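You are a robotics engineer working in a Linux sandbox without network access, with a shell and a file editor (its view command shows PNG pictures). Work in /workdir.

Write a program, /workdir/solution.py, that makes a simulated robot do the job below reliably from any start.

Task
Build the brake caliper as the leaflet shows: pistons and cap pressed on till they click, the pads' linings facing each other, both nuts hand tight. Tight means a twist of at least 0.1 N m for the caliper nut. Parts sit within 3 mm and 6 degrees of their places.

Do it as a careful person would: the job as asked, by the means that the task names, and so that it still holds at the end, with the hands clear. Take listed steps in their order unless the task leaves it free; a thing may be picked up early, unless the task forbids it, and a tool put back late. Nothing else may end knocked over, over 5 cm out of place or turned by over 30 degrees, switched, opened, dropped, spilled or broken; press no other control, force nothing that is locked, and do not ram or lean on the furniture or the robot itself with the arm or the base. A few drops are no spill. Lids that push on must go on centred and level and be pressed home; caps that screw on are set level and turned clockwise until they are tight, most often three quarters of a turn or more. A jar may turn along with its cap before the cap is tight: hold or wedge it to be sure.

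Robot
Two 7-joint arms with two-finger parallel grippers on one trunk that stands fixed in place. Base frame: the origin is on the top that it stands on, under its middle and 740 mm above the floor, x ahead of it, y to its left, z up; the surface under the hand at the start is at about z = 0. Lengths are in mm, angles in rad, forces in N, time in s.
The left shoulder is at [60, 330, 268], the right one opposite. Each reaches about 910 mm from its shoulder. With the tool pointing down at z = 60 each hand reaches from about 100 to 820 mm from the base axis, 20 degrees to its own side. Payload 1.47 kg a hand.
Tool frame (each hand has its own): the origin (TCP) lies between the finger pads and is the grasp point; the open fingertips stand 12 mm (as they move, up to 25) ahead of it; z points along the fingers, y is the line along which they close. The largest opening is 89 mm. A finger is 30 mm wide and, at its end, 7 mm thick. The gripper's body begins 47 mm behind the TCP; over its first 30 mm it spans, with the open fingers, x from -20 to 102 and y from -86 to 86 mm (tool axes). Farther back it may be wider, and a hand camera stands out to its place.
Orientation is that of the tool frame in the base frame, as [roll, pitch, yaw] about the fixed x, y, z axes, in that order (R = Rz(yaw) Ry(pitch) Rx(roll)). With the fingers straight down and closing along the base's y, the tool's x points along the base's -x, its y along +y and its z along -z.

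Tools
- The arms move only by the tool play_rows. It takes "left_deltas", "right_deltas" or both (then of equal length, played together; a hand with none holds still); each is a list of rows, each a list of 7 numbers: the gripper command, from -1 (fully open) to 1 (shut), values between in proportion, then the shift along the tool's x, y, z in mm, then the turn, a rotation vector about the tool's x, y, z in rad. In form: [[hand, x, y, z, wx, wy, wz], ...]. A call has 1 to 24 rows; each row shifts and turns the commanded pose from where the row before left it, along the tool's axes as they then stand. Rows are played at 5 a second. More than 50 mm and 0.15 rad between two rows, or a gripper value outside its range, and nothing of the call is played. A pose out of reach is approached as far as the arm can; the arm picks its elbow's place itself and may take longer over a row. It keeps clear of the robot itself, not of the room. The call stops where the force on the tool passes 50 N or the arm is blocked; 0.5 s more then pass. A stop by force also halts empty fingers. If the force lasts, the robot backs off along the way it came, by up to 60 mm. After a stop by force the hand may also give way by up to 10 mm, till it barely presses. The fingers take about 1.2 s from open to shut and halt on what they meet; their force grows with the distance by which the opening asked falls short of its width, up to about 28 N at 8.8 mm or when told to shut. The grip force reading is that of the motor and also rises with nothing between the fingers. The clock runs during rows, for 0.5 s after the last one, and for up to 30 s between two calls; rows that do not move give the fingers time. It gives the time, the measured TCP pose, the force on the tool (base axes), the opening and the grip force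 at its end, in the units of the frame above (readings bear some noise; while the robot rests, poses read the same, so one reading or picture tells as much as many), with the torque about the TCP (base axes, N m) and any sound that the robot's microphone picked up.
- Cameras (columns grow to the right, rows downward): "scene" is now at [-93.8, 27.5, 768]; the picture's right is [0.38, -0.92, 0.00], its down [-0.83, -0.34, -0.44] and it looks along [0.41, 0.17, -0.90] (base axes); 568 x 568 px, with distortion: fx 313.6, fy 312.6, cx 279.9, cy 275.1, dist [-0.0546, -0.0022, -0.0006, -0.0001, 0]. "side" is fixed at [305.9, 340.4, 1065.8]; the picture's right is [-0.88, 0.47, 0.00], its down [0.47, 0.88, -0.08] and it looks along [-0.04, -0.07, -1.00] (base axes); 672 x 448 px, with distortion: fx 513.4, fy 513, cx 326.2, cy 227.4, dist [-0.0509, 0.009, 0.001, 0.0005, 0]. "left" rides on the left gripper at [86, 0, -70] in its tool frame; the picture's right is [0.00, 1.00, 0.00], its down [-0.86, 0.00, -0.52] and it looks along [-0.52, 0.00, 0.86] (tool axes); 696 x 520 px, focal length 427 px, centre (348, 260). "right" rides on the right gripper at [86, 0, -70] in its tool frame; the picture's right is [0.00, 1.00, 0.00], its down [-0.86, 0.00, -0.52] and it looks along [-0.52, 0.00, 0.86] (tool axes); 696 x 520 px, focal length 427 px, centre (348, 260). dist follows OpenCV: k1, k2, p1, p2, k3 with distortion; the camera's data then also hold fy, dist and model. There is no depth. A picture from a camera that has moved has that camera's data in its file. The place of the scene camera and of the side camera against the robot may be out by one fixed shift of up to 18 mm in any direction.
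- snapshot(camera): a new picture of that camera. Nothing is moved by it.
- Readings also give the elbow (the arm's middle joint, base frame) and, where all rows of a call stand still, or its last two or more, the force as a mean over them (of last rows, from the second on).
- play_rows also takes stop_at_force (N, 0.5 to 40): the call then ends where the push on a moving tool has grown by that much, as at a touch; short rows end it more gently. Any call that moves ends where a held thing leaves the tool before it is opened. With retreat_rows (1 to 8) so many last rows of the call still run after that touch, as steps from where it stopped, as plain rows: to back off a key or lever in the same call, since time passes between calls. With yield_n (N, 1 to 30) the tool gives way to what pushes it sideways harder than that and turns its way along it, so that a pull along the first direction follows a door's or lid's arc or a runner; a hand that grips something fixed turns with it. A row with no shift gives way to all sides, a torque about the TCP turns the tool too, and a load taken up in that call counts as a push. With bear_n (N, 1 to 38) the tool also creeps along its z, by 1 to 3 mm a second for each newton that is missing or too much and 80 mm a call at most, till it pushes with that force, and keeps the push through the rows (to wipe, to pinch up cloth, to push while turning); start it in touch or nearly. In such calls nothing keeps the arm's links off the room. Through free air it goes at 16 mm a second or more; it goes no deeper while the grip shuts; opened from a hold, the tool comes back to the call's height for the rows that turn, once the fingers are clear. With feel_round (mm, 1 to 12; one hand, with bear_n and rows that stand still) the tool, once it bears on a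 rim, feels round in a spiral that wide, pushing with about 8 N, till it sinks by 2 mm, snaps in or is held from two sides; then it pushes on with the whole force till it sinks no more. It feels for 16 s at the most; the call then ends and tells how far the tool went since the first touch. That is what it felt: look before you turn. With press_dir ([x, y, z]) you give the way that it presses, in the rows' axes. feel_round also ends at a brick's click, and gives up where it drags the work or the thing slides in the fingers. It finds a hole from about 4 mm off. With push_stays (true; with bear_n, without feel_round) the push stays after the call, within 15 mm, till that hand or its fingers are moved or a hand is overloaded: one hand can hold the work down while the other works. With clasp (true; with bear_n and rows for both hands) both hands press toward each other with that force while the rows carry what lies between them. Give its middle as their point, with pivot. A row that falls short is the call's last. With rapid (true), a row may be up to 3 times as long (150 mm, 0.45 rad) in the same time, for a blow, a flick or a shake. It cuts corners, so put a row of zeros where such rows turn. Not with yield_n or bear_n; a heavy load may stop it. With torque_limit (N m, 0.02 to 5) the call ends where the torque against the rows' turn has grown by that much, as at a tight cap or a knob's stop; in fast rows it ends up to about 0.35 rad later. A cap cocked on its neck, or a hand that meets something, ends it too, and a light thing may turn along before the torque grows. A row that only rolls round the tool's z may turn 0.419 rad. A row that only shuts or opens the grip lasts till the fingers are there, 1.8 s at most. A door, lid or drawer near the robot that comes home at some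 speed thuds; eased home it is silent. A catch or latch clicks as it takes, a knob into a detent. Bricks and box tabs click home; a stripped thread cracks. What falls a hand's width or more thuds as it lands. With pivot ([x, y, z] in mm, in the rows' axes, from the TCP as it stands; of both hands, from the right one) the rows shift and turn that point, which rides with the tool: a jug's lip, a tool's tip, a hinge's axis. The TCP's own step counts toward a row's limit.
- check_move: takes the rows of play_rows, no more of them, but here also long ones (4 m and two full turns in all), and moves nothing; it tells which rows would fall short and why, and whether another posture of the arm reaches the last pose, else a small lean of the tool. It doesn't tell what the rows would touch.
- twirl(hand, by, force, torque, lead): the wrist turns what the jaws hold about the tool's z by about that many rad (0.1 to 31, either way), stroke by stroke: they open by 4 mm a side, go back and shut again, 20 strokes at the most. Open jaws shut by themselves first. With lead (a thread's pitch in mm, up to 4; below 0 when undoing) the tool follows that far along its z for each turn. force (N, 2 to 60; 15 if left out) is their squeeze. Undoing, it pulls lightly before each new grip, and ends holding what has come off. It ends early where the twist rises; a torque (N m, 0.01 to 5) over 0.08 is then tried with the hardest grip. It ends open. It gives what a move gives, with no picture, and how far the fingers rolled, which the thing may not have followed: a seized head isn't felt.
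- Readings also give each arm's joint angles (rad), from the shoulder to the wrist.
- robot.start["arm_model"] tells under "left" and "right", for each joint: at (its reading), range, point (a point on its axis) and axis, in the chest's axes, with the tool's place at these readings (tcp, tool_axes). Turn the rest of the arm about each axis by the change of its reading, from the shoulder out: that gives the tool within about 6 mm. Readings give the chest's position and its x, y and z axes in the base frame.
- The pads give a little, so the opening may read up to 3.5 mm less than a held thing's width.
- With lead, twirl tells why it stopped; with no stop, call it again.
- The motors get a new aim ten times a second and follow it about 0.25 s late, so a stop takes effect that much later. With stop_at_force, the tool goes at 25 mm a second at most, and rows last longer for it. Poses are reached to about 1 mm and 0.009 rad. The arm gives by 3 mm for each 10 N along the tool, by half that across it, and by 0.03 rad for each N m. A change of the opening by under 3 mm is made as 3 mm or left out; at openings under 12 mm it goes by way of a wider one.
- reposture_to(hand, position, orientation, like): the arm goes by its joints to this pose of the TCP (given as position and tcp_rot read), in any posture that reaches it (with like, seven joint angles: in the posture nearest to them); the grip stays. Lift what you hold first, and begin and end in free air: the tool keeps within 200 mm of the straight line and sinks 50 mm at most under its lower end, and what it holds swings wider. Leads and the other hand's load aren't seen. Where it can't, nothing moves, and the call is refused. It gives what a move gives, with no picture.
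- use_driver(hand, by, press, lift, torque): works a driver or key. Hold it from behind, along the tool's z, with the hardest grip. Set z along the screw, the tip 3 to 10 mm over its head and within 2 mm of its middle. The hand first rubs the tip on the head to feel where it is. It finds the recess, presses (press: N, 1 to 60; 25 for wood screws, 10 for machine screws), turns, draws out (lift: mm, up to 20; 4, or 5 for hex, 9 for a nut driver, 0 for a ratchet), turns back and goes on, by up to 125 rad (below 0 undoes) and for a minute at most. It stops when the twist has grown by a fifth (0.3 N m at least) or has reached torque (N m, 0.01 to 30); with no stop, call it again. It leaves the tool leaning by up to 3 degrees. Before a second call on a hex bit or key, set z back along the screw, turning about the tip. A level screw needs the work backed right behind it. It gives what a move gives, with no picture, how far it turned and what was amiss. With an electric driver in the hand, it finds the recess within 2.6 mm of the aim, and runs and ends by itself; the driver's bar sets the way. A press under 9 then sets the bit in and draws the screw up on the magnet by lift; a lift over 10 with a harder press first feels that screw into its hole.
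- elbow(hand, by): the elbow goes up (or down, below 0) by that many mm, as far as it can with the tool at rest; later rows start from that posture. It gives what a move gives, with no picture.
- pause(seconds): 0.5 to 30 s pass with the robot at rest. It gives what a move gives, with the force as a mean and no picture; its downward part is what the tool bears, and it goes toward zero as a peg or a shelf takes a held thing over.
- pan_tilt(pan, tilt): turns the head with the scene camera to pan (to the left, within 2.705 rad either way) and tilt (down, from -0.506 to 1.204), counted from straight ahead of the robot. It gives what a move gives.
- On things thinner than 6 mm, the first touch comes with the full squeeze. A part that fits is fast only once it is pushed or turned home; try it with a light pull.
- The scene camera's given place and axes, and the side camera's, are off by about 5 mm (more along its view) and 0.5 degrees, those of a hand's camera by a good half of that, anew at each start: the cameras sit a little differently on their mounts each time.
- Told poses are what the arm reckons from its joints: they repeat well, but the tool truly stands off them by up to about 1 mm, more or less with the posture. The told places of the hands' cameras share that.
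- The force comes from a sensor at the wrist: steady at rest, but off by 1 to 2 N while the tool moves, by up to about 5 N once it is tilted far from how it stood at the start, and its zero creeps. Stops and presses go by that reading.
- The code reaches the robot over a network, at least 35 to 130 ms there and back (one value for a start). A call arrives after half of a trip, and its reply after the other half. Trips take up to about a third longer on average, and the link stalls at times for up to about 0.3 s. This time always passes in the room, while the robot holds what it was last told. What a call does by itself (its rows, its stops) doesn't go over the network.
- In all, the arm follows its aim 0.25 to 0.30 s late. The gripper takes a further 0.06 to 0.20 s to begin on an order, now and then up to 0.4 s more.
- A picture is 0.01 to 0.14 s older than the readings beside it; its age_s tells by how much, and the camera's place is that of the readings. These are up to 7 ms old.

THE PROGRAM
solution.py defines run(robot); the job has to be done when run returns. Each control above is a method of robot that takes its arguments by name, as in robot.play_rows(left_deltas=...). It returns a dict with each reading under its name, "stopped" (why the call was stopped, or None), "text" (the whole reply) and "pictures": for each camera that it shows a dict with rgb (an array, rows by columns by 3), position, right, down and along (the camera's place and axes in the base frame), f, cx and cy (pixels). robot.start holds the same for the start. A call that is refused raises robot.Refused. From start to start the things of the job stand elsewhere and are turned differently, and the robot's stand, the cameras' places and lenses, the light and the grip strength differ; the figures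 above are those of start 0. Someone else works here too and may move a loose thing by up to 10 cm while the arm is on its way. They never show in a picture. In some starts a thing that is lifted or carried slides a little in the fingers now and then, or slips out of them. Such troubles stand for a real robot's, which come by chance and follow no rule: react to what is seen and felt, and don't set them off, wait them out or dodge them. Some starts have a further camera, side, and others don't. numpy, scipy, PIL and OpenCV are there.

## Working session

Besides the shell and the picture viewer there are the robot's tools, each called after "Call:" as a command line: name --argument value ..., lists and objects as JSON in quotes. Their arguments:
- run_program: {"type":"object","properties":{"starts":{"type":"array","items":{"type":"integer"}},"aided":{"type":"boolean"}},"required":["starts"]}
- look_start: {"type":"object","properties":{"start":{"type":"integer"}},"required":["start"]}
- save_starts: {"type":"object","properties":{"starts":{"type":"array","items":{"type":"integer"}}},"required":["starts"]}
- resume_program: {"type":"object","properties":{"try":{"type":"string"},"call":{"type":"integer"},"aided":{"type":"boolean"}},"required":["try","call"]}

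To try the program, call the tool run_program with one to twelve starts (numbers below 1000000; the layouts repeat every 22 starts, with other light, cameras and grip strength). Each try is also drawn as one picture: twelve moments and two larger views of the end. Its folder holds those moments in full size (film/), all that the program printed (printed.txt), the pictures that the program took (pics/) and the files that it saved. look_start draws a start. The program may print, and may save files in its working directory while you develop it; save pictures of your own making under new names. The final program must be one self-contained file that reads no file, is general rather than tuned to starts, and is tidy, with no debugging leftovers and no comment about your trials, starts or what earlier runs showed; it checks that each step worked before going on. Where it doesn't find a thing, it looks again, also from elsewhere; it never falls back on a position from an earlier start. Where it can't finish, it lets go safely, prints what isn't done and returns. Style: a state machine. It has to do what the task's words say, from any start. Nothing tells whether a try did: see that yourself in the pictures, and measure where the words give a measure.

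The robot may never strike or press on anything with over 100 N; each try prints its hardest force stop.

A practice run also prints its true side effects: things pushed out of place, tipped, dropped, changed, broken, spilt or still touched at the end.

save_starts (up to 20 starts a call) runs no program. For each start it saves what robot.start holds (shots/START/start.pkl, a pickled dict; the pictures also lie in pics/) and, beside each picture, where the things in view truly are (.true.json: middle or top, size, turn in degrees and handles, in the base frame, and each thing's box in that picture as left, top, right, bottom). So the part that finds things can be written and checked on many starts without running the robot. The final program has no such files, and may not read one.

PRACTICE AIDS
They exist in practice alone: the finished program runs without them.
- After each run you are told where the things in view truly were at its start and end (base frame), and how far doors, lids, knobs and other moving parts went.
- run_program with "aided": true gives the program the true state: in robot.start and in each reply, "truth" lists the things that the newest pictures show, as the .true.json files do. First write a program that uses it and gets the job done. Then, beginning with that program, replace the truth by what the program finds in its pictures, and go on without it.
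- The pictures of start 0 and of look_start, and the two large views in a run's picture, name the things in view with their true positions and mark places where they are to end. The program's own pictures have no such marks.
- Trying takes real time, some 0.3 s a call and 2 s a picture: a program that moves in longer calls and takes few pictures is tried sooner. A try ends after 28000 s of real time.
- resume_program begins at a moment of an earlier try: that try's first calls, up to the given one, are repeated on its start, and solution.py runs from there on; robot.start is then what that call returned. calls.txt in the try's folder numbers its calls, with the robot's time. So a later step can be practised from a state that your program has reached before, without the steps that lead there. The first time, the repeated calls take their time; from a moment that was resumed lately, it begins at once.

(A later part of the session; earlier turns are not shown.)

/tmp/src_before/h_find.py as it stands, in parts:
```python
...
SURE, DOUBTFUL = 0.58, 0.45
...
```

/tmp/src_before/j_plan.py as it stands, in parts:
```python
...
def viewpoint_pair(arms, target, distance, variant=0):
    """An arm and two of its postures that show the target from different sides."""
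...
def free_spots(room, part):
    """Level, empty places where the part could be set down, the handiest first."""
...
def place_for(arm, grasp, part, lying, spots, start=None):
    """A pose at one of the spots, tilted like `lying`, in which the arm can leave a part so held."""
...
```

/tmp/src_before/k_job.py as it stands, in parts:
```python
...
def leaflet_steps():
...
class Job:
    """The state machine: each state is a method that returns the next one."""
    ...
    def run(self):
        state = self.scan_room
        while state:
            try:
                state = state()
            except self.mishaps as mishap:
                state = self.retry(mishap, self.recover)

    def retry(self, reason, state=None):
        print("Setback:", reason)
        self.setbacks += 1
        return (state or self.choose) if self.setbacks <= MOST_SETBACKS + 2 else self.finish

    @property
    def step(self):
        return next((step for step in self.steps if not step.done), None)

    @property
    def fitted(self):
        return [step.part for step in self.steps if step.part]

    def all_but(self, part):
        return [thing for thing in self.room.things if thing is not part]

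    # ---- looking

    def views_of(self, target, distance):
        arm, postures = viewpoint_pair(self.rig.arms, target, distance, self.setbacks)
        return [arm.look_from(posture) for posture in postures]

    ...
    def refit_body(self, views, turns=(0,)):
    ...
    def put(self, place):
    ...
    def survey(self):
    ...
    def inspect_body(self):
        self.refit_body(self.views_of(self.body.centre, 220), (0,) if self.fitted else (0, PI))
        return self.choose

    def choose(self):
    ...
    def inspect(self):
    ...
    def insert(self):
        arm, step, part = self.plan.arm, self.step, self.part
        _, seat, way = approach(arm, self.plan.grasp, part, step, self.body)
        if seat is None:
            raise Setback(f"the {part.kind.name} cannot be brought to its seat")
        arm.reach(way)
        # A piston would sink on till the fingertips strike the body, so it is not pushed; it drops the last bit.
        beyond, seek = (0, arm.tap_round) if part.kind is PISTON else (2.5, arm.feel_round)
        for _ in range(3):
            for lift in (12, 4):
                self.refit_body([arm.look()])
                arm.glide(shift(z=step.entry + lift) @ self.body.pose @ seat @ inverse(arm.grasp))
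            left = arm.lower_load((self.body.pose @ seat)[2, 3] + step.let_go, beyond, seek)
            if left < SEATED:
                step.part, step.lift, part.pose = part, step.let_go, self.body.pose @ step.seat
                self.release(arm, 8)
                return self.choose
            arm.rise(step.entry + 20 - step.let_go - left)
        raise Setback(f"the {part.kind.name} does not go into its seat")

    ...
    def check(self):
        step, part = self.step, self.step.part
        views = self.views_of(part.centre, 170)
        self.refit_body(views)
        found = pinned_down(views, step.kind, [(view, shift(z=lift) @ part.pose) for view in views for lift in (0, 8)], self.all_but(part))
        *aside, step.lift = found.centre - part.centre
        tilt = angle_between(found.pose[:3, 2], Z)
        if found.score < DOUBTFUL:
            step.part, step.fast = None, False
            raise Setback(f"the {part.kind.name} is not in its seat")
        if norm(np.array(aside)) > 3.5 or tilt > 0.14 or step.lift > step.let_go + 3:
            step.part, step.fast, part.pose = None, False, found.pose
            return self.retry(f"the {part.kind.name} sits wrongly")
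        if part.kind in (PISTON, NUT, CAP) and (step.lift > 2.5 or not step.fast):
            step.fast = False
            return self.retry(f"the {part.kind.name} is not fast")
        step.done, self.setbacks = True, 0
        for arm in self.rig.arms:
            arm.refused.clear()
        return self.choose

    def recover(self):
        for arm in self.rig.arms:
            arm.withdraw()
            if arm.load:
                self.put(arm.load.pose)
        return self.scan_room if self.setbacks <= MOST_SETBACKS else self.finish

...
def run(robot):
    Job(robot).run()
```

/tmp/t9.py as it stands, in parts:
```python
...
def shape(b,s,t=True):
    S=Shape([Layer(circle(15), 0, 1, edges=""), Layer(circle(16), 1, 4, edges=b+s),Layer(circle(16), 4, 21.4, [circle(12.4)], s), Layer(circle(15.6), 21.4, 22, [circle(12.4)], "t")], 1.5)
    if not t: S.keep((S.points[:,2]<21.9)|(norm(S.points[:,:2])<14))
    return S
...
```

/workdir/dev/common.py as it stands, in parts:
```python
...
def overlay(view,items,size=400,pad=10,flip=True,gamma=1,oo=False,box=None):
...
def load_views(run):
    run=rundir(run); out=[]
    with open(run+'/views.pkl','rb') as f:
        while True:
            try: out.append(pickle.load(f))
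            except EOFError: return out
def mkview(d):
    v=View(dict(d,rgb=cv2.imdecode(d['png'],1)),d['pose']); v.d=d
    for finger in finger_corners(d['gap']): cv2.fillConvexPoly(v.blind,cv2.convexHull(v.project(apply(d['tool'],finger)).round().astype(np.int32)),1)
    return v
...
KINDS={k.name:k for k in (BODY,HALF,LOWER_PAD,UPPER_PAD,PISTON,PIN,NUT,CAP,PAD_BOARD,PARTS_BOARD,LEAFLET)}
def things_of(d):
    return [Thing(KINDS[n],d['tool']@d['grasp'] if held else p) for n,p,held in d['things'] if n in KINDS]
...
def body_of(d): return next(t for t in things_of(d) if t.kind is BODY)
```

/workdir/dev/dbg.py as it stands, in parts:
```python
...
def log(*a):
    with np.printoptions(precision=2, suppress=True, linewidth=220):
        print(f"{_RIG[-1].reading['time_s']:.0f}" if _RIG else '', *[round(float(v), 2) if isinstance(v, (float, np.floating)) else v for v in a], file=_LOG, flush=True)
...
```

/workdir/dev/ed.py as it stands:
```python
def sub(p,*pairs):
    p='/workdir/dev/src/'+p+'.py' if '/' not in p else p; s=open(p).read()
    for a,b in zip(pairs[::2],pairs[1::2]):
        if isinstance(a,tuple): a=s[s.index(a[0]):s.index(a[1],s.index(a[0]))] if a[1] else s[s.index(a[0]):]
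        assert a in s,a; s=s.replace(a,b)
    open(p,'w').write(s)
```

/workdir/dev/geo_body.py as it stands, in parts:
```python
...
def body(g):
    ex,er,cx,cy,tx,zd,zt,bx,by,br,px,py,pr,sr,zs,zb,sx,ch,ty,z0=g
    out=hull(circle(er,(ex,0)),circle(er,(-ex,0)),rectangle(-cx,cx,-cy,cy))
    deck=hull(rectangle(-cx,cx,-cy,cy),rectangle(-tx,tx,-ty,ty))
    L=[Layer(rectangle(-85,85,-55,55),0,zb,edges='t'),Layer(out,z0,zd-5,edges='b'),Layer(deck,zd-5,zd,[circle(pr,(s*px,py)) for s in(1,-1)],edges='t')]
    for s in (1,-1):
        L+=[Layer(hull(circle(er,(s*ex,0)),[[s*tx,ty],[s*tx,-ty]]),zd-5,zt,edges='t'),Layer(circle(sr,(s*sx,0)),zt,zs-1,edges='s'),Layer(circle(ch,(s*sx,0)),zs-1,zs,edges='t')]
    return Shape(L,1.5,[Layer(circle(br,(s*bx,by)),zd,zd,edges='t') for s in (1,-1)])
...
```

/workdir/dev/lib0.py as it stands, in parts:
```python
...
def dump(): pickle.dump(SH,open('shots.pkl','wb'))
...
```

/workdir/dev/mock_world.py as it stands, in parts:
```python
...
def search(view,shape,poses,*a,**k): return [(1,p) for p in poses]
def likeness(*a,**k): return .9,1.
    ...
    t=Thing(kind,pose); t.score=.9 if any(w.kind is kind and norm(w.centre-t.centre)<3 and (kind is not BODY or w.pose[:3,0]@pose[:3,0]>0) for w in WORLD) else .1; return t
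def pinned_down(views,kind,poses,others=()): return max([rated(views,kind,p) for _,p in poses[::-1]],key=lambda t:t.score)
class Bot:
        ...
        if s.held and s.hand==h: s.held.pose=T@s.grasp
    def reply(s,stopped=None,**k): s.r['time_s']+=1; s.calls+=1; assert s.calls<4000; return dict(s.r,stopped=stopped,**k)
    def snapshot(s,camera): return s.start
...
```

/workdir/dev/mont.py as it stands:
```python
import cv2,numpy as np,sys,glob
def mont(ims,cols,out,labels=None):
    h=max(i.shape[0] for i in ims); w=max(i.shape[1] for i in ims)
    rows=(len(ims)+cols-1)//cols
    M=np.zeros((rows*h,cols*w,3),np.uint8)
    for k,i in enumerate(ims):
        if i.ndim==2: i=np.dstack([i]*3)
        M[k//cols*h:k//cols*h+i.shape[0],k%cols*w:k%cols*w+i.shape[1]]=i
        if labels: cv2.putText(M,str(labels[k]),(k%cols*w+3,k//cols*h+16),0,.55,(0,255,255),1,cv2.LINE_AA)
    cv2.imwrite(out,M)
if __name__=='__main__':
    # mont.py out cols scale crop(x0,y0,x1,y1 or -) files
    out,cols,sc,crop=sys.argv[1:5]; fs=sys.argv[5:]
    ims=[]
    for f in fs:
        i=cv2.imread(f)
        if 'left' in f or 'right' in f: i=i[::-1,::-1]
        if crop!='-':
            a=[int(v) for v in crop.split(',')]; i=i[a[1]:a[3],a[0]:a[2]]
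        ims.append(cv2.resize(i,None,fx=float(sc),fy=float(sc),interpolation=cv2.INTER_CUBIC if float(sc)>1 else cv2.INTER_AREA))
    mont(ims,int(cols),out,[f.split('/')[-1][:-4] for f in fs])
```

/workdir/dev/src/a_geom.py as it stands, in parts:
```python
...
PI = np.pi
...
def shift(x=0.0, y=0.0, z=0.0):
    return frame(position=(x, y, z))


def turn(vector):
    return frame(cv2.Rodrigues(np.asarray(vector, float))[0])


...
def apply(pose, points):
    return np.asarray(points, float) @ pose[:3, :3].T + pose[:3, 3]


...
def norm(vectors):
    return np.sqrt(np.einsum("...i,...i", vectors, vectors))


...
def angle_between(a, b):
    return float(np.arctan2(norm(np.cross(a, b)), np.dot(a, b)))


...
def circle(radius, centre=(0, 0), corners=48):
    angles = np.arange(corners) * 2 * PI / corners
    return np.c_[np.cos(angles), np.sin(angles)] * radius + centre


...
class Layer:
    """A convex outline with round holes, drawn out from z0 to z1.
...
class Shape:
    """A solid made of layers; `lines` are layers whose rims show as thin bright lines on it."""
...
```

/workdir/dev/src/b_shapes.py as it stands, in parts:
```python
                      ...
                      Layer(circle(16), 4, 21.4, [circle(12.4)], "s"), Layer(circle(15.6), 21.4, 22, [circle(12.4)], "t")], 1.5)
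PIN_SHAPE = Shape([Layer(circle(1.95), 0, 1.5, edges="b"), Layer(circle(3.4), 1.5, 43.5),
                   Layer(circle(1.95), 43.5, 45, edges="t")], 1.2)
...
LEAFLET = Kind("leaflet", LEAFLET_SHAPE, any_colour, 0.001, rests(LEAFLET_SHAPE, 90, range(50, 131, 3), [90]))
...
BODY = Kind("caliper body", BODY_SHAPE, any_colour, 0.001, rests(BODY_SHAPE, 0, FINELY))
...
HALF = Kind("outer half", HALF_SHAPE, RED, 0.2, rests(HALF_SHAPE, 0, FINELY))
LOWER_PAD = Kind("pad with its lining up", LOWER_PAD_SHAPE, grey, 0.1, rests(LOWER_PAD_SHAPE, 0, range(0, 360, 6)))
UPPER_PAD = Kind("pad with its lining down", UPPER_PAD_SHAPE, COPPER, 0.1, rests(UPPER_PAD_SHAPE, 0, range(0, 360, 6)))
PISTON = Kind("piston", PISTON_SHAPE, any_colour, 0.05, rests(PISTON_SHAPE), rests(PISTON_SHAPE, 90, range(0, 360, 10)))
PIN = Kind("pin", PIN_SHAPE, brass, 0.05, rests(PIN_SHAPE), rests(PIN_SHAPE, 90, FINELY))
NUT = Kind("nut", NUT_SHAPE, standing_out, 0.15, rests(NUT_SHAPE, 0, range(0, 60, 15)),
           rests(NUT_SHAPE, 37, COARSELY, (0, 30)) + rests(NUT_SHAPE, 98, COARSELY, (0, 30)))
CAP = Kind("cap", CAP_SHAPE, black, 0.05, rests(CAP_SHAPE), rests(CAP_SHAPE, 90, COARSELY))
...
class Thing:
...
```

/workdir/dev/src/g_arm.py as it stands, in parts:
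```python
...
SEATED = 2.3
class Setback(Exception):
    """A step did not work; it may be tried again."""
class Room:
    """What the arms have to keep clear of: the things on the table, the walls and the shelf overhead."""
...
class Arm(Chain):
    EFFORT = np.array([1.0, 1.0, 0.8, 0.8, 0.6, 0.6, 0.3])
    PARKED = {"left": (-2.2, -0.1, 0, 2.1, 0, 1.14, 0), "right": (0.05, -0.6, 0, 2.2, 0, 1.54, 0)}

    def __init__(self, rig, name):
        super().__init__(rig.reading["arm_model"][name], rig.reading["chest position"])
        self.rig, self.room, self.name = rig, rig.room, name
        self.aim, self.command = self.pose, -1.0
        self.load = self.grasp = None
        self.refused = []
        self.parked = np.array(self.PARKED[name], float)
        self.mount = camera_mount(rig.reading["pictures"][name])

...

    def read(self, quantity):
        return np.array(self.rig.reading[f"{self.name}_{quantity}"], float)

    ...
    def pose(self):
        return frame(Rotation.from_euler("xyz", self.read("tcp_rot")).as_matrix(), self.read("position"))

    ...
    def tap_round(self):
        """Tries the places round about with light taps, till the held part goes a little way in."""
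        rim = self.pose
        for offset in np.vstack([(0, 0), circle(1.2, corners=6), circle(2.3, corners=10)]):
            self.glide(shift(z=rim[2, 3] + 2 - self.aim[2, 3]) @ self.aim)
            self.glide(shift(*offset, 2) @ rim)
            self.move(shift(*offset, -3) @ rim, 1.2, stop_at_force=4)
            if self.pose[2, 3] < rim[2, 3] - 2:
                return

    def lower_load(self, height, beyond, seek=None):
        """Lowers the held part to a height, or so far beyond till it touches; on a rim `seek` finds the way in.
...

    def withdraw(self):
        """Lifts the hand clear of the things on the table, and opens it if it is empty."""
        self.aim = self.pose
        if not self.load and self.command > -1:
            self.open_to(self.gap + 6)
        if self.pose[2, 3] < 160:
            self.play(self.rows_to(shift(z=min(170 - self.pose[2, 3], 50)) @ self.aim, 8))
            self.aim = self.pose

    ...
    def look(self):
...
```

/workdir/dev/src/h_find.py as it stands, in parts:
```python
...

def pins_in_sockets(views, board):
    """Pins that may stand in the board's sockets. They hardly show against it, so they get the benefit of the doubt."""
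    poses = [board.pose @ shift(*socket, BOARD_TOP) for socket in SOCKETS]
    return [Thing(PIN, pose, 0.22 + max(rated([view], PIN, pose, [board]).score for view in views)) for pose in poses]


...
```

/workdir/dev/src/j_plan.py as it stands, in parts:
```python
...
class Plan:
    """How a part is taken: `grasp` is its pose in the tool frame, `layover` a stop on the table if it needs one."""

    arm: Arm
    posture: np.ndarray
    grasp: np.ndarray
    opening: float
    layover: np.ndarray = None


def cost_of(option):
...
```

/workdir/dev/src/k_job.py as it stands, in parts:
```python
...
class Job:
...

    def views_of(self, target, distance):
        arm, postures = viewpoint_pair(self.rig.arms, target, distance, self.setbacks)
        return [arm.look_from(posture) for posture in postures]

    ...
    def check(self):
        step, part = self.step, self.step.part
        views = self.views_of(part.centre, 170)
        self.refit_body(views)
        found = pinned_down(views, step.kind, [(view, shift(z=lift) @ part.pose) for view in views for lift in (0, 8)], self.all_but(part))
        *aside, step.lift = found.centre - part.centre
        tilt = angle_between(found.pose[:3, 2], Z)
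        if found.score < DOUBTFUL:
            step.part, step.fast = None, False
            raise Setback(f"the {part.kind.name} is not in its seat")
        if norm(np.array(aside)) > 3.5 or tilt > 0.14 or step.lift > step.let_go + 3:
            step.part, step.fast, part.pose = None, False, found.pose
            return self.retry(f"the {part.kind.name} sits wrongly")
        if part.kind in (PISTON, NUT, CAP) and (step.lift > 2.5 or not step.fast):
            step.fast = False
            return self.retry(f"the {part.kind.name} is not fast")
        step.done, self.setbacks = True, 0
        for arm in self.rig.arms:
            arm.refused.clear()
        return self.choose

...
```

View /workdir/v/a.png

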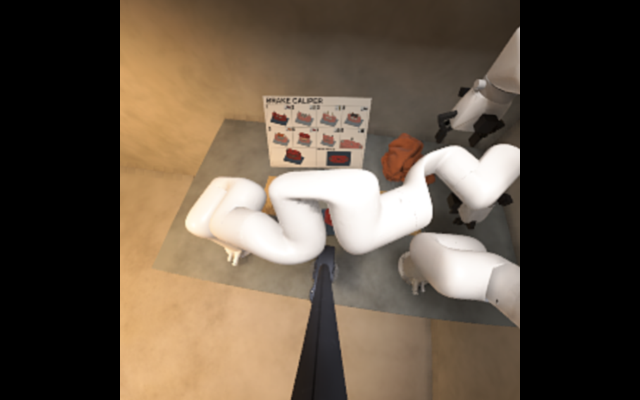

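```bash
cd /workdir/dev; python3 - <<'E'
from ed import sub
sub('g_arm','''    PARKED = {"left": (-2.2, -0.1, 0, 2.1, 0, 1.14, 0), "right": (0.05, -0.6, 0, 2.2, 0, 1.54, 0)}
''','','''        self.parked = np.array(self.PARKED[name], float)
''','','''    def read(self, quantity):''','''    @property
    def parked(self):
        """A posture out of the other arm's way; the right arm swings out as far as the wall allows."""
        if self.name == "left":
            return np.array([-2.2, -0.1, 0, 2.1, 0, 1.14, 0])
        return np.array([np.interp(self.room.right, (-720, -520), (-0.4, 0.05)), -0.6, 0, 2.2, 0, 1.54, 0])

    def read(self, quantity):''',
'''            if self.pose[2, 3] < rim[2, 3] - 2:
                return
''','''            if self.pose[2, 3] < rim[2, 3] - 2:
                break
        self.look()
''','''till the held part goes a little way in."""''','''till the held part goes a little way in, and looks how it sits."""''',
'''    def withdraw(self):''','''    def unload(self):
        """Lowers a held part onto whatever lies below it, so that it can be let go."""
        self.aim = self.pose
        try:
            if self.load:
                self.lower_load(0, 0)
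        finally:
            self.load = None

    def withdraw(self):''')
sub('j_plan','''    layover: np.ndarray = None
''','''    layover: np.ndarray = None
    returns: int = 0
''')
sub('h_find','''def pins_in_sockets''','''def seen_in_seat(views, kind, seat, others):
    """The best match for a part in or just over its seat, upright or cocked."""
    poses = [shift(z=lift) @ seat for lift in (0, 8)]
    found = pinned_down(views, kind, itertools.product(views, poses), others)
    if found.score > SURE:
        return found
    centre = kind.shape.centre
    poses = [poses[1] @ shift(*centre) @ turn([*tilt, 0]) @ shift(*-centre)
             for tilt in circle(min(0.28, 5.5 / kind.shape.radius), corners=8)]
    cocked = pinned_down(views, kind, itertools.product(views, poses), others)
    return cocked if cocked.score > found.score + 0.1 else found


def pins_in_sockets''')
sub('k_job','''        self.refit_body(self.views_of(self.body.centre, 220), (0,) if self.fitted else (0, PI))
        return self.choose
''','''        step, views = self.step, self.views_of(self.body.centre, 220)
        self.refit_body(views, (0,) if self.fitted else (0, PI))
        if self.setbacks and step.part is None:
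            seat = self.body.pose @ step.seat
            if seen_in_seat(views, step.kind, seat, self.room.things).score > SURE:
                step.part = self.part = Thing(step.kind, seat)
                self.room.things.append(step.part)
                return self.check
        return self.choose
''','''        found = pinned_down(views, step.kind, [(view, shift(z=lift) @ part.pose) for view in views for lift in (0, 8)], self.all_but(part))
''','''        found = seen_in_seat(views, step.kind, part.pose, self.all_but(part))
''','''            if left < SEATED:
                step.part''','''            if left < SEATED and (arm.pose @ arm.grasp)[2, 2] > 0.99:
                step.part''','''                self.put(arm.load.pose)
''','''                spots = free_spots(self.room, arm.load)[self.plan.returns - 1:] if self.plan.returns else []
                self.plan.returns += 1
                elsewhere = place_for(arm, self.plan.grasp, arm.load, arm.load.pose, spots)
                self.put(arm.load.pose if elsewhere is None else elsewhere)
''',('''        for arm in self.rig.arms:
            try:
                if arm.load:''','''            except self.mishaps as mishap:
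                print'''),'''        for action, arm in itertools.product((Arm.unload, Arm.withdraw, Arm.park), self.rig.arms):
            try:
                action(arm)
''')
E
tail -22 src/k_job.py; cat > /tmp/t13.py <<'E'
import sys,re; sys.path.insert(0,'/workdir/dev')
from common import *
from multiprocessing import Pool
def one(run):
    V=load_views(run); L=open(run+'/log.txt').read().split('\n'); steps=leaflet_steps(); out=[]
    for k,l in enumerate(L):
        m=re.match(r'v(\d+) v(\d+) \d+ +body',l)
        if not m or 'check' not in L[k+2]: continue
        ds=[V[int(i)] for i in m.groups()]; views=[mkview(d) for d in ds]; T=things_of(ds[0]); body=next(t for t in T if t.kind is BODY)
        job=Job.__new__(Job); job.steps=leaflet_steps(); job.body=body
        for s in job.steps: s.part=next((t for t in T if t.kind is s.kind and norm((t.pose-body.pose@s.seat)[:3,3])<.5),None)
        n=len(job.fitted); job.refit_body(views); s=job.steps[n-1]
        f=seen_in_seat(views,s.kind,s.part.pose,[t for t in T if t is not s.part])
        out.append(('full',s.kind.name,run[-12:],ds[0]['t'],f.score,float(L[k+1].split()[-1]),*(f.centre-s.part.centre),np.degrees(angle_between(f.pose[:3,2],Z))))
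        if n<10:
            s=job.steps[n]; seat=body.pose@s.seat; f=seen_in_seat(views,s.kind,seat,T)
            out.append(('empty',s.kind.name,run[-12:],ds[0]['t'],f.score,0,*(f.centre-apply(seat,s.kind.shape.centre)),np.degrees(angle_between(f.pose[:3,2],Z))))
    return out
if __name__=='__main__':
    R=sum(Pool(2).map(one,sorted(glob.glob('/workdir/runs/029_*')+glob.glob('/workdir/runs/030_*'))),[]); pickle.dump(R,open('/tmp/seat.pkl','wb'))
    for kind in (PISTON,PIN,LOWER_PAD,UPPER_PAD,HALF,NUT,CAP):
        for w in ('full','empty'):
            A=np.array([r[4:] for r in R if r[:2]==(w,kind.name)]); print(kind.name[-10:],w,len(A),np.percentile(A[:,0],[0,5,50,95,100]),*(('old',np.percentile(A[:,1],[0,5,50]),'dz',np.percentile(A[:,4],[5,50,95])) if w=='full' else ()))
    for r in R:
        if (r[0]=='full' and (r[4]<.5 or r[-1]>5 or abs(r[-2])>2)) or (r[0]=='empty' and r[4]>.55): print(*r[:4],np.array(r[4:]))
E
time OMP_NUM_THREADS=1 python3 /tmp/t13.py
```

```text
    def recover(self):
        for arm in self.rig.arms:
            arm.withdraw()
            if arm.load:
                spots = free_spots(self.room, arm.load)[self.plan.returns - 1:] if self.plan.returns else []
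                self.plan.returns += 1
                elsewhere = place_for(arm, self.plan.grasp, arm.load, arm.load.pose, spots)
                self.put(arm.load.pose if elsewhere is None else elsewhere)
        return self.scan_room if self.setbacks <= MOST_SETBACKS else self.finish

    def finish(self):
        for action, arm in itertools.product((Arm.unload, Arm.withdraw, Arm.park), self.rig.arms):
            try:
                action(arm)
            except self.mishaps as mishap:
                print("Setback:", mishap)
        undone = [step.kind.name for step in self.steps if not step.done]
        print("Not done: " + ", ".join(undone) if undone else "The caliper is built.")


def run(robot):
    Job(robot).run()
Still running in the background as job /tmp/bash_jobs.1000/6fea9b7e31cb (pid 9118).
```

```bash
tail -n +23 /tmp/bash_jobs.1000/6fea9b7e31cb/stdout | head -70; cat /tmp/bash_jobs.1000/6fea9b7e31cb/stderr
```

```text
piston full 47 [0.38 0.61 0.87 0.92 0.95] old [0.34 0.61 0.87] dz [-0.07  0.33  7.65]
piston empty 25 [0.51 0.52 0.57 0.65 0.67]
pin full 44 [0.67 0.77 0.86 0.92 0.95] old [0.65 0.73 0.88] dz [-0.28  0.18  1.21]
pin empty 44 [0.14 0.14 0.24 0.37 0.43]
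 lining up full 22 [0.7  0.7  0.75 0.8  0.8 ] old [0.7  0.71 0.76] dz [-0.04  0.25  0.54]
 lining up empty 22 [0.28 0.28 0.37 0.42 0.49]
ining down full 22 [0.75 0.81 0.87 0.9  0.91] old [0.75 0.8  0.88] dz [0.05 0.25 0.34]
ining down empty 22 [0.15 0.17 0.22 0.25 0.27]
outer half full 22 [0.61 0.62 0.66 0.69 0.69] old [0.61 0.61 0.66] dz [-0.24  0.02  0.36]
outer half empty 22 [0.1  0.11 0.12 0.14 0.15]
nut full 46 [0.48 0.57 0.74 0.84 0.88] old [0.46 0.56 0.74] dz [-0.24  0.51  1.27]
nut empty 44 [0.21 0.23 0.33 0.4  0.47]
cap full 22 [0.68 0.71 0.83 0.88 0.89] old [0.65 0.66 0.81] dz [-0.18  0.08  0.76]
cap empty 24 [0.13 0.17 0.26 0.39 0.42]
empty piston 029_start264 247.9 [ 0.59  0.   -0.34  0.34 -2.6   3.59]
empty piston 029_start266 267.3 [ 0.63  0.   -0.12 -0.41 -1.82  5.87]
empty piston 029_start267 272.1 [ 0.57  0.    0.1   0.15 -0.19  7.06]
full nut 029_start269 2096.2 [ 0.84  0.85  0.11 -0.17  2.53  2.1 ]
full nut 029_start271 1274.6 [ 0.48  0.46 -0.04 -0.3   0.17  1.4 ]
empty piston 029_start273 275.6 [ 0.67  0.    0.21 -0.3  -1.93  5.77]
empty piston 029_start276 262.9 [ 0.61  0.    0.38  0.03 -2.13  5.81]
empty piston 029_start277 267.9 [ 0.57  0.   -0.1   0.08 -1.64  4.7 ]
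empty piston 029_start278 251.2 [ 0.6   0.   -0.32  0.04 -2.07  4.98]
empty piston 029_start279 278.7 [ 0.57  0.    0.03  0.26 -2.46  3.16]
empty piston 029_start284 304.3 [ 0.65  0.   -2.13 -4.03 -5.67 15.36]
empty piston 030_start232 186.4 [ 0.59  0.    0.27 -0.17 -2.48  3.71]
empty piston 030_start284 196.4 [ 0.61  0.    0.36 -0.42 -1.75  5.51]
empty piston 030_start298 190.2 [ 0.57  0.    0.34 -0.22 -2.38  3.44]
empty piston 030_start303 187.5 [ 0.62  0.   -0.39 -0.46 -1.69  6.97]
full piston 030_start304 279.7 [ 0.58  0.47 -2.59 -1.81 13.74 16.98]
empty piston 030_start304 279.7 [ 0.57  0.   -0.73  0.07 -0.4   3.26]
full piston 030_start304 369.4 [ 0.38  0.34 -1.16 -0.64 10.5   1.11]
empty piston 030_start305 213.1 [ 0.55  0.   -0.5   0.04 -2.42  4.94]
full nut 030_start305 1112.4 [ 0.67  0.67  0.04 -0.45 -0.3   6.26]
empty piston 030_start307 202.9 [ 0.59  0.   -0.02  0.26 -0.89  6.14]
full piston 030_start309 472.1 [ 0.55  0.57  7.8  -3.   13.09  0.5 ]
empty piston 030_start309 472.1 [ 0.58  0.    2.21  8.34 -4.68 17.02]
empty piston 030_start312 343.6 [ 0.58  0.   -0.61  0.73 -2.35  2.48]
empty piston 030_start316 1238.4 [ 0.57  0.    0.13 -0.11 -1.98  4.59]

real	11m48.109s
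user	22m21.208s
sys	0m1.946s
```

```bash
cd /workdir/dev; cat > /tmp/t14.py <<'E'
import sys,re; sys.path.insert(0,'/workdir/dev')
from common import *
ims=[]
for run,t in (((30,304),369.4),((30,304),279.7),((29,271),1274.6)):
    V=load_views(run); i=next(i for i,d in enumerate(V) if d['t']==t); ds=V[i:i+2]; views=[mkview(d) for d in ds]; T=things_of(ds[0]); body=body_of(ds[0]); body=next(t for t in T if t.kind is BODY)
    job=Job.__new__(Job); job.steps=leaflet_steps(); job.body=body
    for s in job.steps: s.part=next((t for t in T if t.kind is s.kind and norm((t.pose-body.pose@s.seat)[:3,3])<.5),None)
    n=len(job.fitted); job.refit_body(views); s=job.steps[n-1]
    f=seen_in_seat(views,s.kind,s.part.pose,[t for t in T if t is not s.part]); print(f.score)
    ims+=[overlay(v,[(f.shape,f.pose)],size=320,pad=22,gamma=.7) for v in views]
mont(ims,6,'/workdir/v/a.png')
E
python3 /tmp/t14.py
```

```text
0.3765624480610792
0.5753672841636324
0.4827264484433758
```

View /workdir/v/a.png

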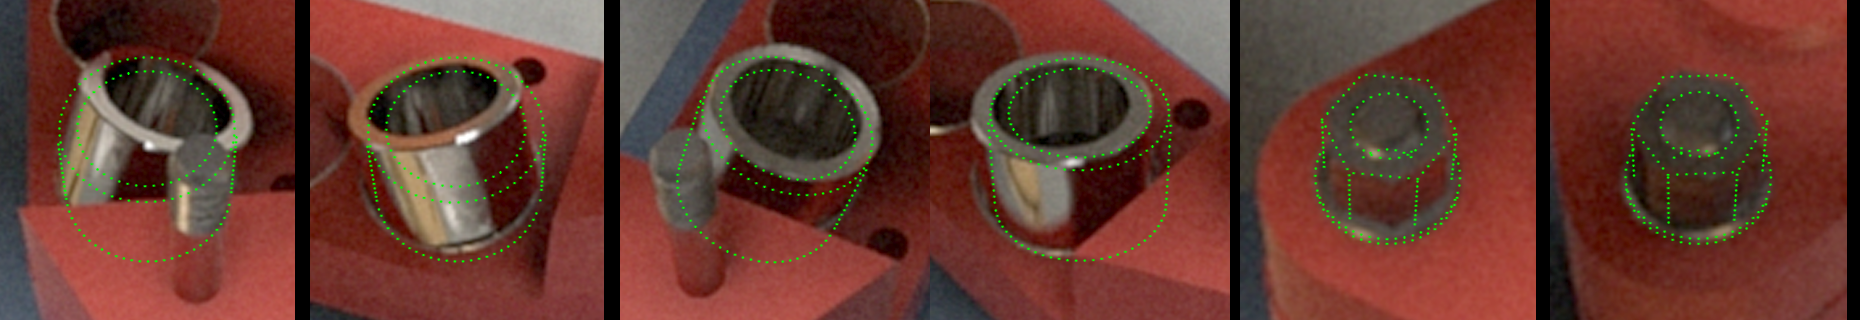

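```bash
cd /workdir/dev; python3 - <<'E'
from ed import sub
sub('b_shapes','''PIN_SHAPE = ''','''PISTON_MOUTH = Shape([Layer(circle(12.4), 21.9, 22, edges="t")], 1.5)
PIN_SHAPE = ''')
sub('h_find',('def seen_in_seat','def pins_in_sockets'),'''def seen_in_seat(views, kind, seat, others):
    """The best match for a part in or just over its seat, upright or cocked."""
    def match(poses):
        found = pinned_down(views, kind, poses, others)
        if kind is PISTON:
            # The rim of an empty bore looks like a piston's, but it has no mouth.
            found.score = min(found.score, max(likeness(view, PISTON_MOUTH, found.pose, others)[0] for view in views))
        return found

    upright = match(itertools.product(views, (seat, shift(z=8) @ seat)))
    if upright.score > SURE:
        return upright
    centre, most = kind.shape.centre, min(0.4, 8 / kind.shape.radius)
    tilts = np.vstack([circle(most * ring / 3, corners=6 * ring) for ring in (1, 2, 3)])
    poses = [seat @ shift(*centre + 12 * Z) @ turn([*tilt, 0]) @ shift(*-centre) for tilt in tilts]
    cocked = match((view, pose) for view in views for _, pose in search(view, kind.shape, poses, 10, others)[:4])
    return cocked if cocked.score > upright.score + 0.1 else upright


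''')
sub('k_job','''    def views_of(self, target, distance):
        arm, postures = viewpoint_pair(self.rig.arms, target, distance, self.setbacks)''','''    def views_of(self, target, distance, variant=0):
        arm, postures = viewpoint_pair(self.rig.arms, target, distance, self.setbacks + variant)''',
('''        views = self.views_of(part.centre, 170)''','''        if norm(np.array(aside))'''),'''        for variant in range(3):
            views = self.views_of(part.centre, 170, variant)
            self.refit_body(views)
            found = seen_in_seat(views, step.kind, part.pose, self.all_but(part))
            if found.score > DOUBTFUL:
                break
        else:
            step.part, step.fast = None, False
            raise Setback(f"the {part.kind.name} is not in its seat")
        *aside, step.lift = found.centre - part.centre
        tilt = angle_between(found.pose[:3, 2], Z)
''')
E
python3 /tmp/t14.py; sed -i 's/n=len(job.fitted); job.refit_body/n=len(job.fitted)\n        if n>2 and int(run[-1])%3: continue\n        job.refit_body/' /tmp/t13.py; sed -i "s/r\[4\]>.55/r[4]>.45/" /tmp/t13.py; time OMP_NUM_THREADS=1 python3 /tmp/t13.py
```

```text
0.818762638983373
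0.8792218247858092
0.4827264484433758
piston full 47 [0.67 0.72 0.87 0.92 0.95] old [0.34 0.61 0.87] dz [-0.07  0.33  8.5 ]
piston empty 25 [0.02 0.15 0.3  0.53 0.54]
pin full 16 [0.67 0.72 0.86 0.9  0.9 ] old [0.65 0.69 0.9 ] dz [-0.12  0.49  1.25]
pin empty 30 [0.24 0.26 0.45 0.57 0.58]
 lining up full 8 [0.71 0.72 0.75 0.79 0.8 ] old [0.72 0.73 0.76] dz [0.04 0.19 0.32]
 lining up empty 8 [0.32 0.33 0.37 0.46 0.49]
ining down full 8 [0.83 0.83 0.86 0.9  0.91] old [0.84 0.84 0.86] dz [0.03 0.24 0.33]
ining down empty 8 [0.18 0.19 0.22 0.26 0.27]
outer half full 8 [0.61 0.61 0.64 0.67 0.68] old [0.61 0.61 0.64] dz [-0.19  0.04  0.56]
outer half empty 8 [0.11 0.11 0.12 0.13 0.14]
nut full 18 [0.56 0.61 0.74 0.84 0.84] old [0.55 0.56 0.74] dz [0.01 0.54 1.34]
nut empty 16 [0.23 0.24 0.35 0.41 0.47]
cap full 8 [0.73 0.75 0.81 0.88 0.89] old [0.7  0.72 0.8 ] dz [-0.35 -0.04  0.6 ]
cap empty 10 [0.17 0.21 0.31 0.49 0.59]
empty pin 029_start266 424.9 [ 0.5   0.    1.39  0.86  0.35 21.35]
empty pin 029_start266 507.5 [ 0.48  0.    3.3   0.28  0.36 22.01]
full nut 029_start269 2096.2 [ 0.84  0.85  0.11 -0.17  2.53  2.1 ]
empty cap 029_start269 2096.2 [ 0.59  0.   -0.53  0.86 -3.35 24.51]
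empty piston 029_start273 275.6 [ 0.54  0.   -1.25  0.16  1.54 21.89]
empty pin 029_start273 520.0 [ 0.56  0.   -0.74 -1.04  1.8  19.55]
empty pin 029_start274 563.2 [ 0.54  0.   -3.72  2.8   9.58 19.78]
empty pin 029_start276 426.1 [  0.51   0.     9.83 -15.17  -1.75  19.02]
empty pin 029_start276 586.8 [ 0.5   0.    2.98 14.24 -1.8  12.09]
empty pin 029_start277 444.9 [  0.49   0.     3.59 -10.37   1.12  20.62]
empty piston 029_start278 251.2 [ 0.45  0.   -2.3   0.17  0.04 14.15]
empty pin 029_start278 411.6 [ 0.49  0.   -0.98  5.35 -1.12 19.28]
empty pin 029_start279 540.7 [ 0.51  0.   -1.5  -0.67 -2.91 22.46]
empty nut 029_start279 1065.2 [  0.47   0.     7.61   6.8  -11.91   8.54]
empty pin 030_start232 396.6 [  0.57   0.     2.49 -16.81  -2.03  20.12]
empty pin 030_start276 338.9 [ 0.46  0.    0.53 -2.33 -1.27 22.77]
empty pad with its lining up 030_start276 409.5 [  0.49   0.    -0.45  -6.9  -14.03   3.03]
empty piston 030_start284 196.4 [ 0.5   0.   -0.33 -1.15  0.02 17.5 ]
empty pin 030_start284 411.0 [  0.5    0.     7.35 -12.11   1.18  19.5 ]
empty piston 030_start298 190.2 [ 0.52  0.   -0.21 -2.07  0.82 15.57]
empty pin 030_start298 261.0 [ 0.49  0.   -4.98 -6.3   9.13 20.86]
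empty pin 030_start303 322.0 [ 0.58  0.   -0.69  2.22 -1.61 21.85]
full piston 030_start304 279.7 [ 0.88  0.47  1.52 -0.69 11.98 17.29]
empty piston 030_start304 279.7 [ 0.49  0.   -0.73  0.07 -0.4   3.26]
full piston 030_start304 369.4 [ 0.82  0.34  1.78 -1.17 11.71 26.21]
empty piston 030_start304 369.4 [ 0.46  0.   -0.63  0.05 -0.8   2.32]
full piston 030_start309 472.1 [ 0.77  0.57 10.3  -3.87 15.66  4.08]
empty piston 030_start309 472.1 [ 0.51  0.    3.92  0.53 -1.06  8.28]
empty piston 030_start316 1238.4 [ 0.54  0.   -0.19 -1.32  3.04 26.73]
empty pin 030_start316 1409.7 [ 0.53  0.    2.27 -0.19 -1.26 24.1 ]
real	4m25.453s
user	8m12.535s
sys	0m1.573s
```

View /workdir/v/a.png

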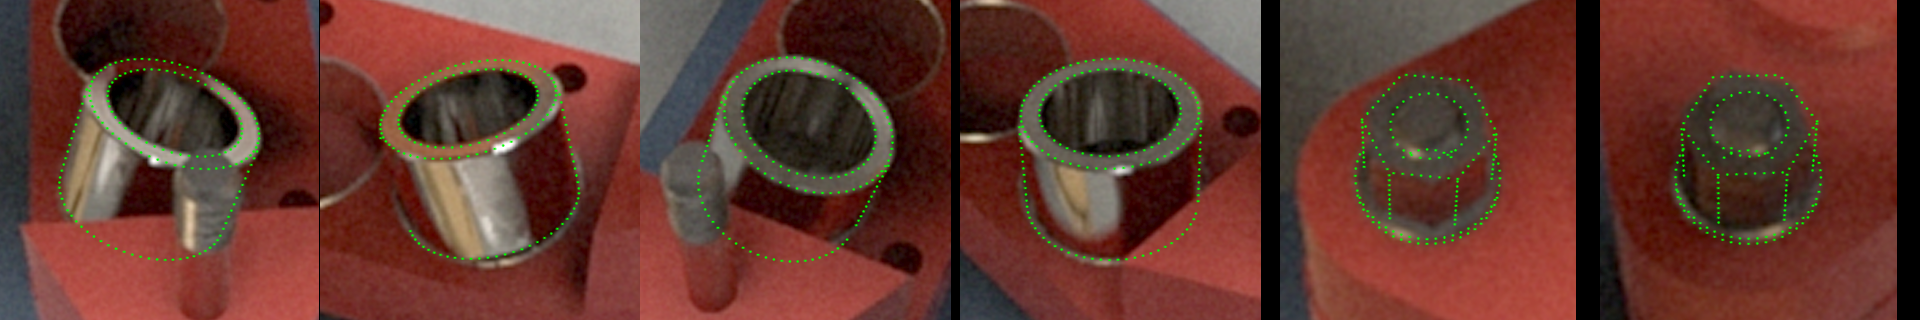

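```bash
cd /workdir/dev; python3 - <<'E'
from ed import sub
sub('h_find','cocked.score > upright.score + 0.1 else','cocked.score > SURE + 0.07 else')
E
ls -t *.py | head -30 | tr '\n' ' '; cat > /tmp/t15.py <<'E'
import sys,re; sys.path.insert(0,'/workdir/dev')
import os; os.environ['OMP_NUM_THREADS']='1'
from common import *
from multiprocessing import Pool
def one(run):
    V=load_views(run); L=open(run+'/log.txt').read().split('\n'); out=[]; txt=''
    job=Job.__new__(Job); job.room=Room(); job.steps=leaflet_steps(); job.scenery=[t for t in things_of(V[4]) if t.kind is LEAFLET]; job.duds=[]; job.body=None; job.setbacks=0
    ids=[int(x) for x in re.findall(r'v(\d+) ',L[0])]; job.overviews=lambda:[mkview(V[i]) for i in ids]
    job.survey(); old=things_of(V[ids[-1]+1])
    for t in job.room.things:
        o=min((o for o in old if o.kind is t.kind),key=lambda o:norm(o.centre-t.centre),default=None)
        if o is None or norm(o.centre-t.centre)>8: txt+=f" NEW {t.kind.name[-6:]}{t.centre.round().astype(int).tolist()}{t.score:.2f}"
        else: out.append(('survey',t.kind.name,t.score,o.score,0))
    for o in old:
        if not any(t.kind is o.kind and norm(o.centre-t.centre)<8 for t in job.room.things): txt+=f" LOST {o.kind.name[-6:]}{o.centre.round().astype(int).tolist()}{o.score:.2f}"
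    for k,l in enumerate(L):
        m=re.match(r'v(\d+) v(\d+) \d+ +pinned',l)
        if not m or '== inspect' not in L[k+1]: continue
        ds=[V[int(i)] for i in m.groups()]; c=np.array(re.findall(r'-?\d+\.\d*',L[k+1][L[k+1].index('['):L[k+1].index(']')]),float)
        job.room.things=things_of(ds[0]); name=re.search(r'inspect (.*) cpu',L[k+1]).group(1)
        part=min((t for t in job.room.things if t.kind.name.endswith(name)),key=lambda t:norm(t.centre-c))
        job.room.things=[t for t in job.room.things if t is part or t.kind is not part.kind]
        job.steps=[s for s in leaflet_steps() if s.kind is part.kind]; job.views_of=lambda *a:[mkview(d) for d in ds]
        try: job.inspect(); out.append(('inspect',part.kind.name,part.score,float(L[k+1].split()[-1]),(part.centre-c)[2]))
        except Setback as e: txt+=f" FAIL {name} {ds[0]['t']} {L[k+1].split()[-1]}"
        else:
            if norm(part.centre-c)>2.5: txt+=f" MOVED {name} {ds[0]['t']} {c.round(1)}->{part.centre.round(1)}"
    if txt: print(run[-12:],txt,flush=True)
    return out
if __name__=='__main__':
    R=sum(Pool(2).map(one,sorted(glob.glob('/workdir/runs/029_*')+glob.glob('/workdir/runs/030_*')),1),[])
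    for w in ('survey','inspect'):
      for kind in KINDS:
        A=np.array([r[2:] for r in R if r[:2]==(w,kind)])
        if len(A): print(w,kind[-10:],len(A),'new',np.percentile(A[:,0],[0,5,50]),'old',np.percentile(A[:,1],[0,5,50]),A[:,2].mean().round(2))
E
(time python3 /tmp/t15.py) > /tmp/t15.out 2>&1; cat /tmp/t15.out
```

```text
mock_world.py dbg.py t.py solution_029.py tnear.py ed.py common.py setup_mock.py mock.py exp_margin.py exp_refuse.py geo_pad.py t_survey.py exp_survey.py armover.py carve.py geo_fing.py geo_parts.py geo_body.py joint.py ba.py lib0.py mont.py 
Still running in the background as job /tmp/bash_jobs.1000/171212fd62c7 (pid 9363).
```

```bash
cat /tmp/t15.out
```

```text
029_start264  NEW piston[178, 440, 20]0.95 LOST piston[457, 51, 16]0.00
029_start269  NEW pin[173, 349, 31]0.97 LOST pin[145, 337, 12]0.00 FAIL pin 816.1 0.6
029_start271  NEW piston[157, -129, 24]0.61 LOST piston[474, 381, 16]0.00
029_start274  NEW piston[175, 447, 20]0.94 LOST piston[425, -183, 16]0.00
029_start279  NEW eaflet[511, 288, 133]0.00 NEW piston[178, 499, 20]0.92 NEW piston[300, 101, 24]0.57 LOST eaflet[511, 297, 133]0.00 LOST piston[176, 436, 20]0.00 LOST piston[272, 107, 24]0.00
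029_start284  NEW piston[146, 224, 20]0.65 LOST piston[263, 342, 26]0.00
030_start284  NEW piston[148, 224, 20]0.65 NEW nut[153, -226, 15]0.76 LOST piston[283, 341, 23]0.00 LOST nut[139, 220, 18]0.00
030_start292  NEW piston[175, 447, 20]0.94 LOST piston[396, 131, 16]0.00
030_start309  NEW eaflet[514, 343, 132]0.00 LOST eaflet[506, 344, 132]0.00
survey liper body 24 new [0.78 0.8  0.92] old [0. 0. 0.] 0.0
survey outer half 24 new [0.63 0.65 0.71] old [0. 0. 0.] 0.0
survey  lining up 24 new [0.79 0.79 0.87] old [0. 0. 0.] 0.0
survey ining down 24 new [0.68 0.78 0.89] old [0. 0. 0.] 0.0
survey piston 40 new [0.62 0.77 0.89] old [0. 0. 0.] 0.0
survey pin 47 new [0.85 0.9  1.02] old [0. 0. 0.] 0.0
survey nut 47 new [0.68 0.7  0.81] old [0. 0. 0.] 0.0
survey cap 24 new [0.87 0.89 0.94] old [0. 0. 0.] 0.0
survey pad board 24 new [0.65 0.69 0.8 ] old [0. 0. 0.] 0.0
survey arts board 24 new [0.63 0.66 0.73] old [0. 0. 0.] 0.0
survey leaflet 22 new [0. 0. 0.] old [0. 0. 0.] 0.0
inspect outer half 23 new [0.66 0.67 0.71] old [0.66 0.67 0.72] 0.01
inspect  lining up 22 new [0.76 0.76 0.8 ] old [0.77 0.77 0.8 ] 0.01
inspect ining down 22 new [0.81 0.82 0.9 ] old [0.81 0.82 0.91] 0.0
inspect piston 58 new [0.68 0.77 0.9 ] old [0.68 0.76 0.91] 0.04
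inspect pin 44 new [0.72 0.74 0.83] old [0.71 0.75 0.84] -0.01
inspect nut 65 new [0.63 0.64 0.77] old [0.63 0.65 0.77] -0.0
inspect cap 22 new [0.73 0.75 0.87] old [0.7  0.72 0.84] 0.11

real	27m12.729s
user	51m7.781s
sys	0m11.149s
```

```bash
cd /workdir/dev; sed -i 's/for _,p in poses\[::-1\]/for _,p in list(poses)[::-1]/' mock_world.py; sed -i 's/return dict(s.r,stopped=stopped,\*\*k)/return dict(s.r,stopped=stopped,text="",**k)/' mock_world.py; (python3 mock.py 17 18 8 1; FAULT=always python3 mock.py 18 3) 2>&1 | cut -c1-400
```

```text
17 9s calls 88 R0 | Traceback (most recent call last):
  File "/workdir/dev/mock.py", line 12, in one
    try: G['simulate'](n)
         ~~~~~~~~~~~~~^^^
  File "mock_world", line 97, in simulate
  File "<string>", line 1508, in run
  File "<string>", line 45, in g
  File "<string>", line 1778, in check
  File "<string>", line 1205, in seen_in_seat
  File "<string>", line 1199, in match
  File "<string>", line 48, in g
  File "<string>", line 67, in <lambda>
TypeError: 'itertools.product' object is not subscriptable
 x1
18 30s calls 82 L20 | Traceback (most recent call last):
  File "/workdir/dev/mock.py", line 12, in one
    try: G['simulate'](n)
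         ~~~~~~~~~~~~~^^^
  File "mock_world", line 97, in simulate
  File "<string>", line 1508, in run
  File "<string>", line 45, in g
  File "<string>", line 1778, in check
  File "<string>", line 1205, in seen_in_seat
  File "<string>", line 1199, in match
  File "<string>", line 48, in g
  File "<string>", line 67, in <lambda>
TypeError: 'itertools.product' object is not subscriptable
 x1
1 14s calls 91 L0F | Traceback (most recent call last):
  File "/workdir/dev/mock.py", line 12, in one
    try: G['simulate'](n)
         ~~~~~~~~~~~~~^^^
  File "mock_world", line 97, in simulate
  File "<string>", line 1508, in run
  File "<string>", line 45, in g
  File "<string>", line 1778, in check
  File "<string>", line 1205, in seen_in_seat
  File "<string>", line 1199, in match
  File "<string>", line 48, in g
  File "<string>", line 67, in <lambda>
TypeError: 'itertools.product' object is not subscriptable
 x1
8 38s calls 93 R30 | Traceback (most recent call last):
  File "/workdir/dev/mock.py", line 12, in one
    try: G['simulate'](n)
         ~~~~~~~~~~~~~^^^
  File "mock_world", line 97, in simulate
  File "<string>", line 1508, in run
  File "<string>", line 45, in g
  File "<string>", line 1778, in check
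  File "<string>", line 1205, in seen_in_seat
  File "<string>", line 1199, in match
  File "<string>", line 48, in g
  File "<string>", line 67, in <lambda>
TypeError: 'itertools.product' object is not subscriptable
 x1
3 64s calls 86 L20 | Setback: blocked x10 | Not done: piston, piston, pin, pin, pad with its lining up, pad with its lining down, outer half, nut, nut, cap x1
18 67s calls 78 L20 | Setback: blocked x10 | Not done: piston, piston, pin, pin, pad with its lining up, pad with its lining down, outer half, nut, nut, cap x1
```

```bash
cd /workdir/dev; python3 - <<'E'
s=open('dbg.py').read()
s+='''    _pd = pinned_down
    def pinned_down(views, kind, poses, others=()): return _pd(views, kind, list(poses), others)
'''
open('dbg.py','w').write(s)
E
python3 mock.py 17 18 8 1 2>&1 | cut -c1-300 | head -30; ./build.sh /workdir/dev/dbg.py; cat build.sh
```

```text
17 171s calls 535 R0 R0 R10 R10 L0 L0 L13 L0 L45~ R10~ L0 L0 | The caliper is built. x1
18 244s calls 516 L20 R0 R10 R10 R0 R0 L9 L30 L30~ L10~ L0 R20 | The caliper is built. x1
8 155s calls 439 R30 R0 R10 R10 R0 R0 L5 L0 R24f R20 | The caliper is built. x1
1 101s calls 484 L0F L10 L20 L20 L0F L10 R12 R0 R0 R0 | The caliper is built. x1
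1887 solution.py
#!/bin/bash
# build.sh [extra files...] : solution.py = src + extras
cd /workdir; cat dev/src/*.py "$@" > solution.py; python3 -c "import ast;ast.parse(open('solution.py').read())"; wc -l solution.py
```

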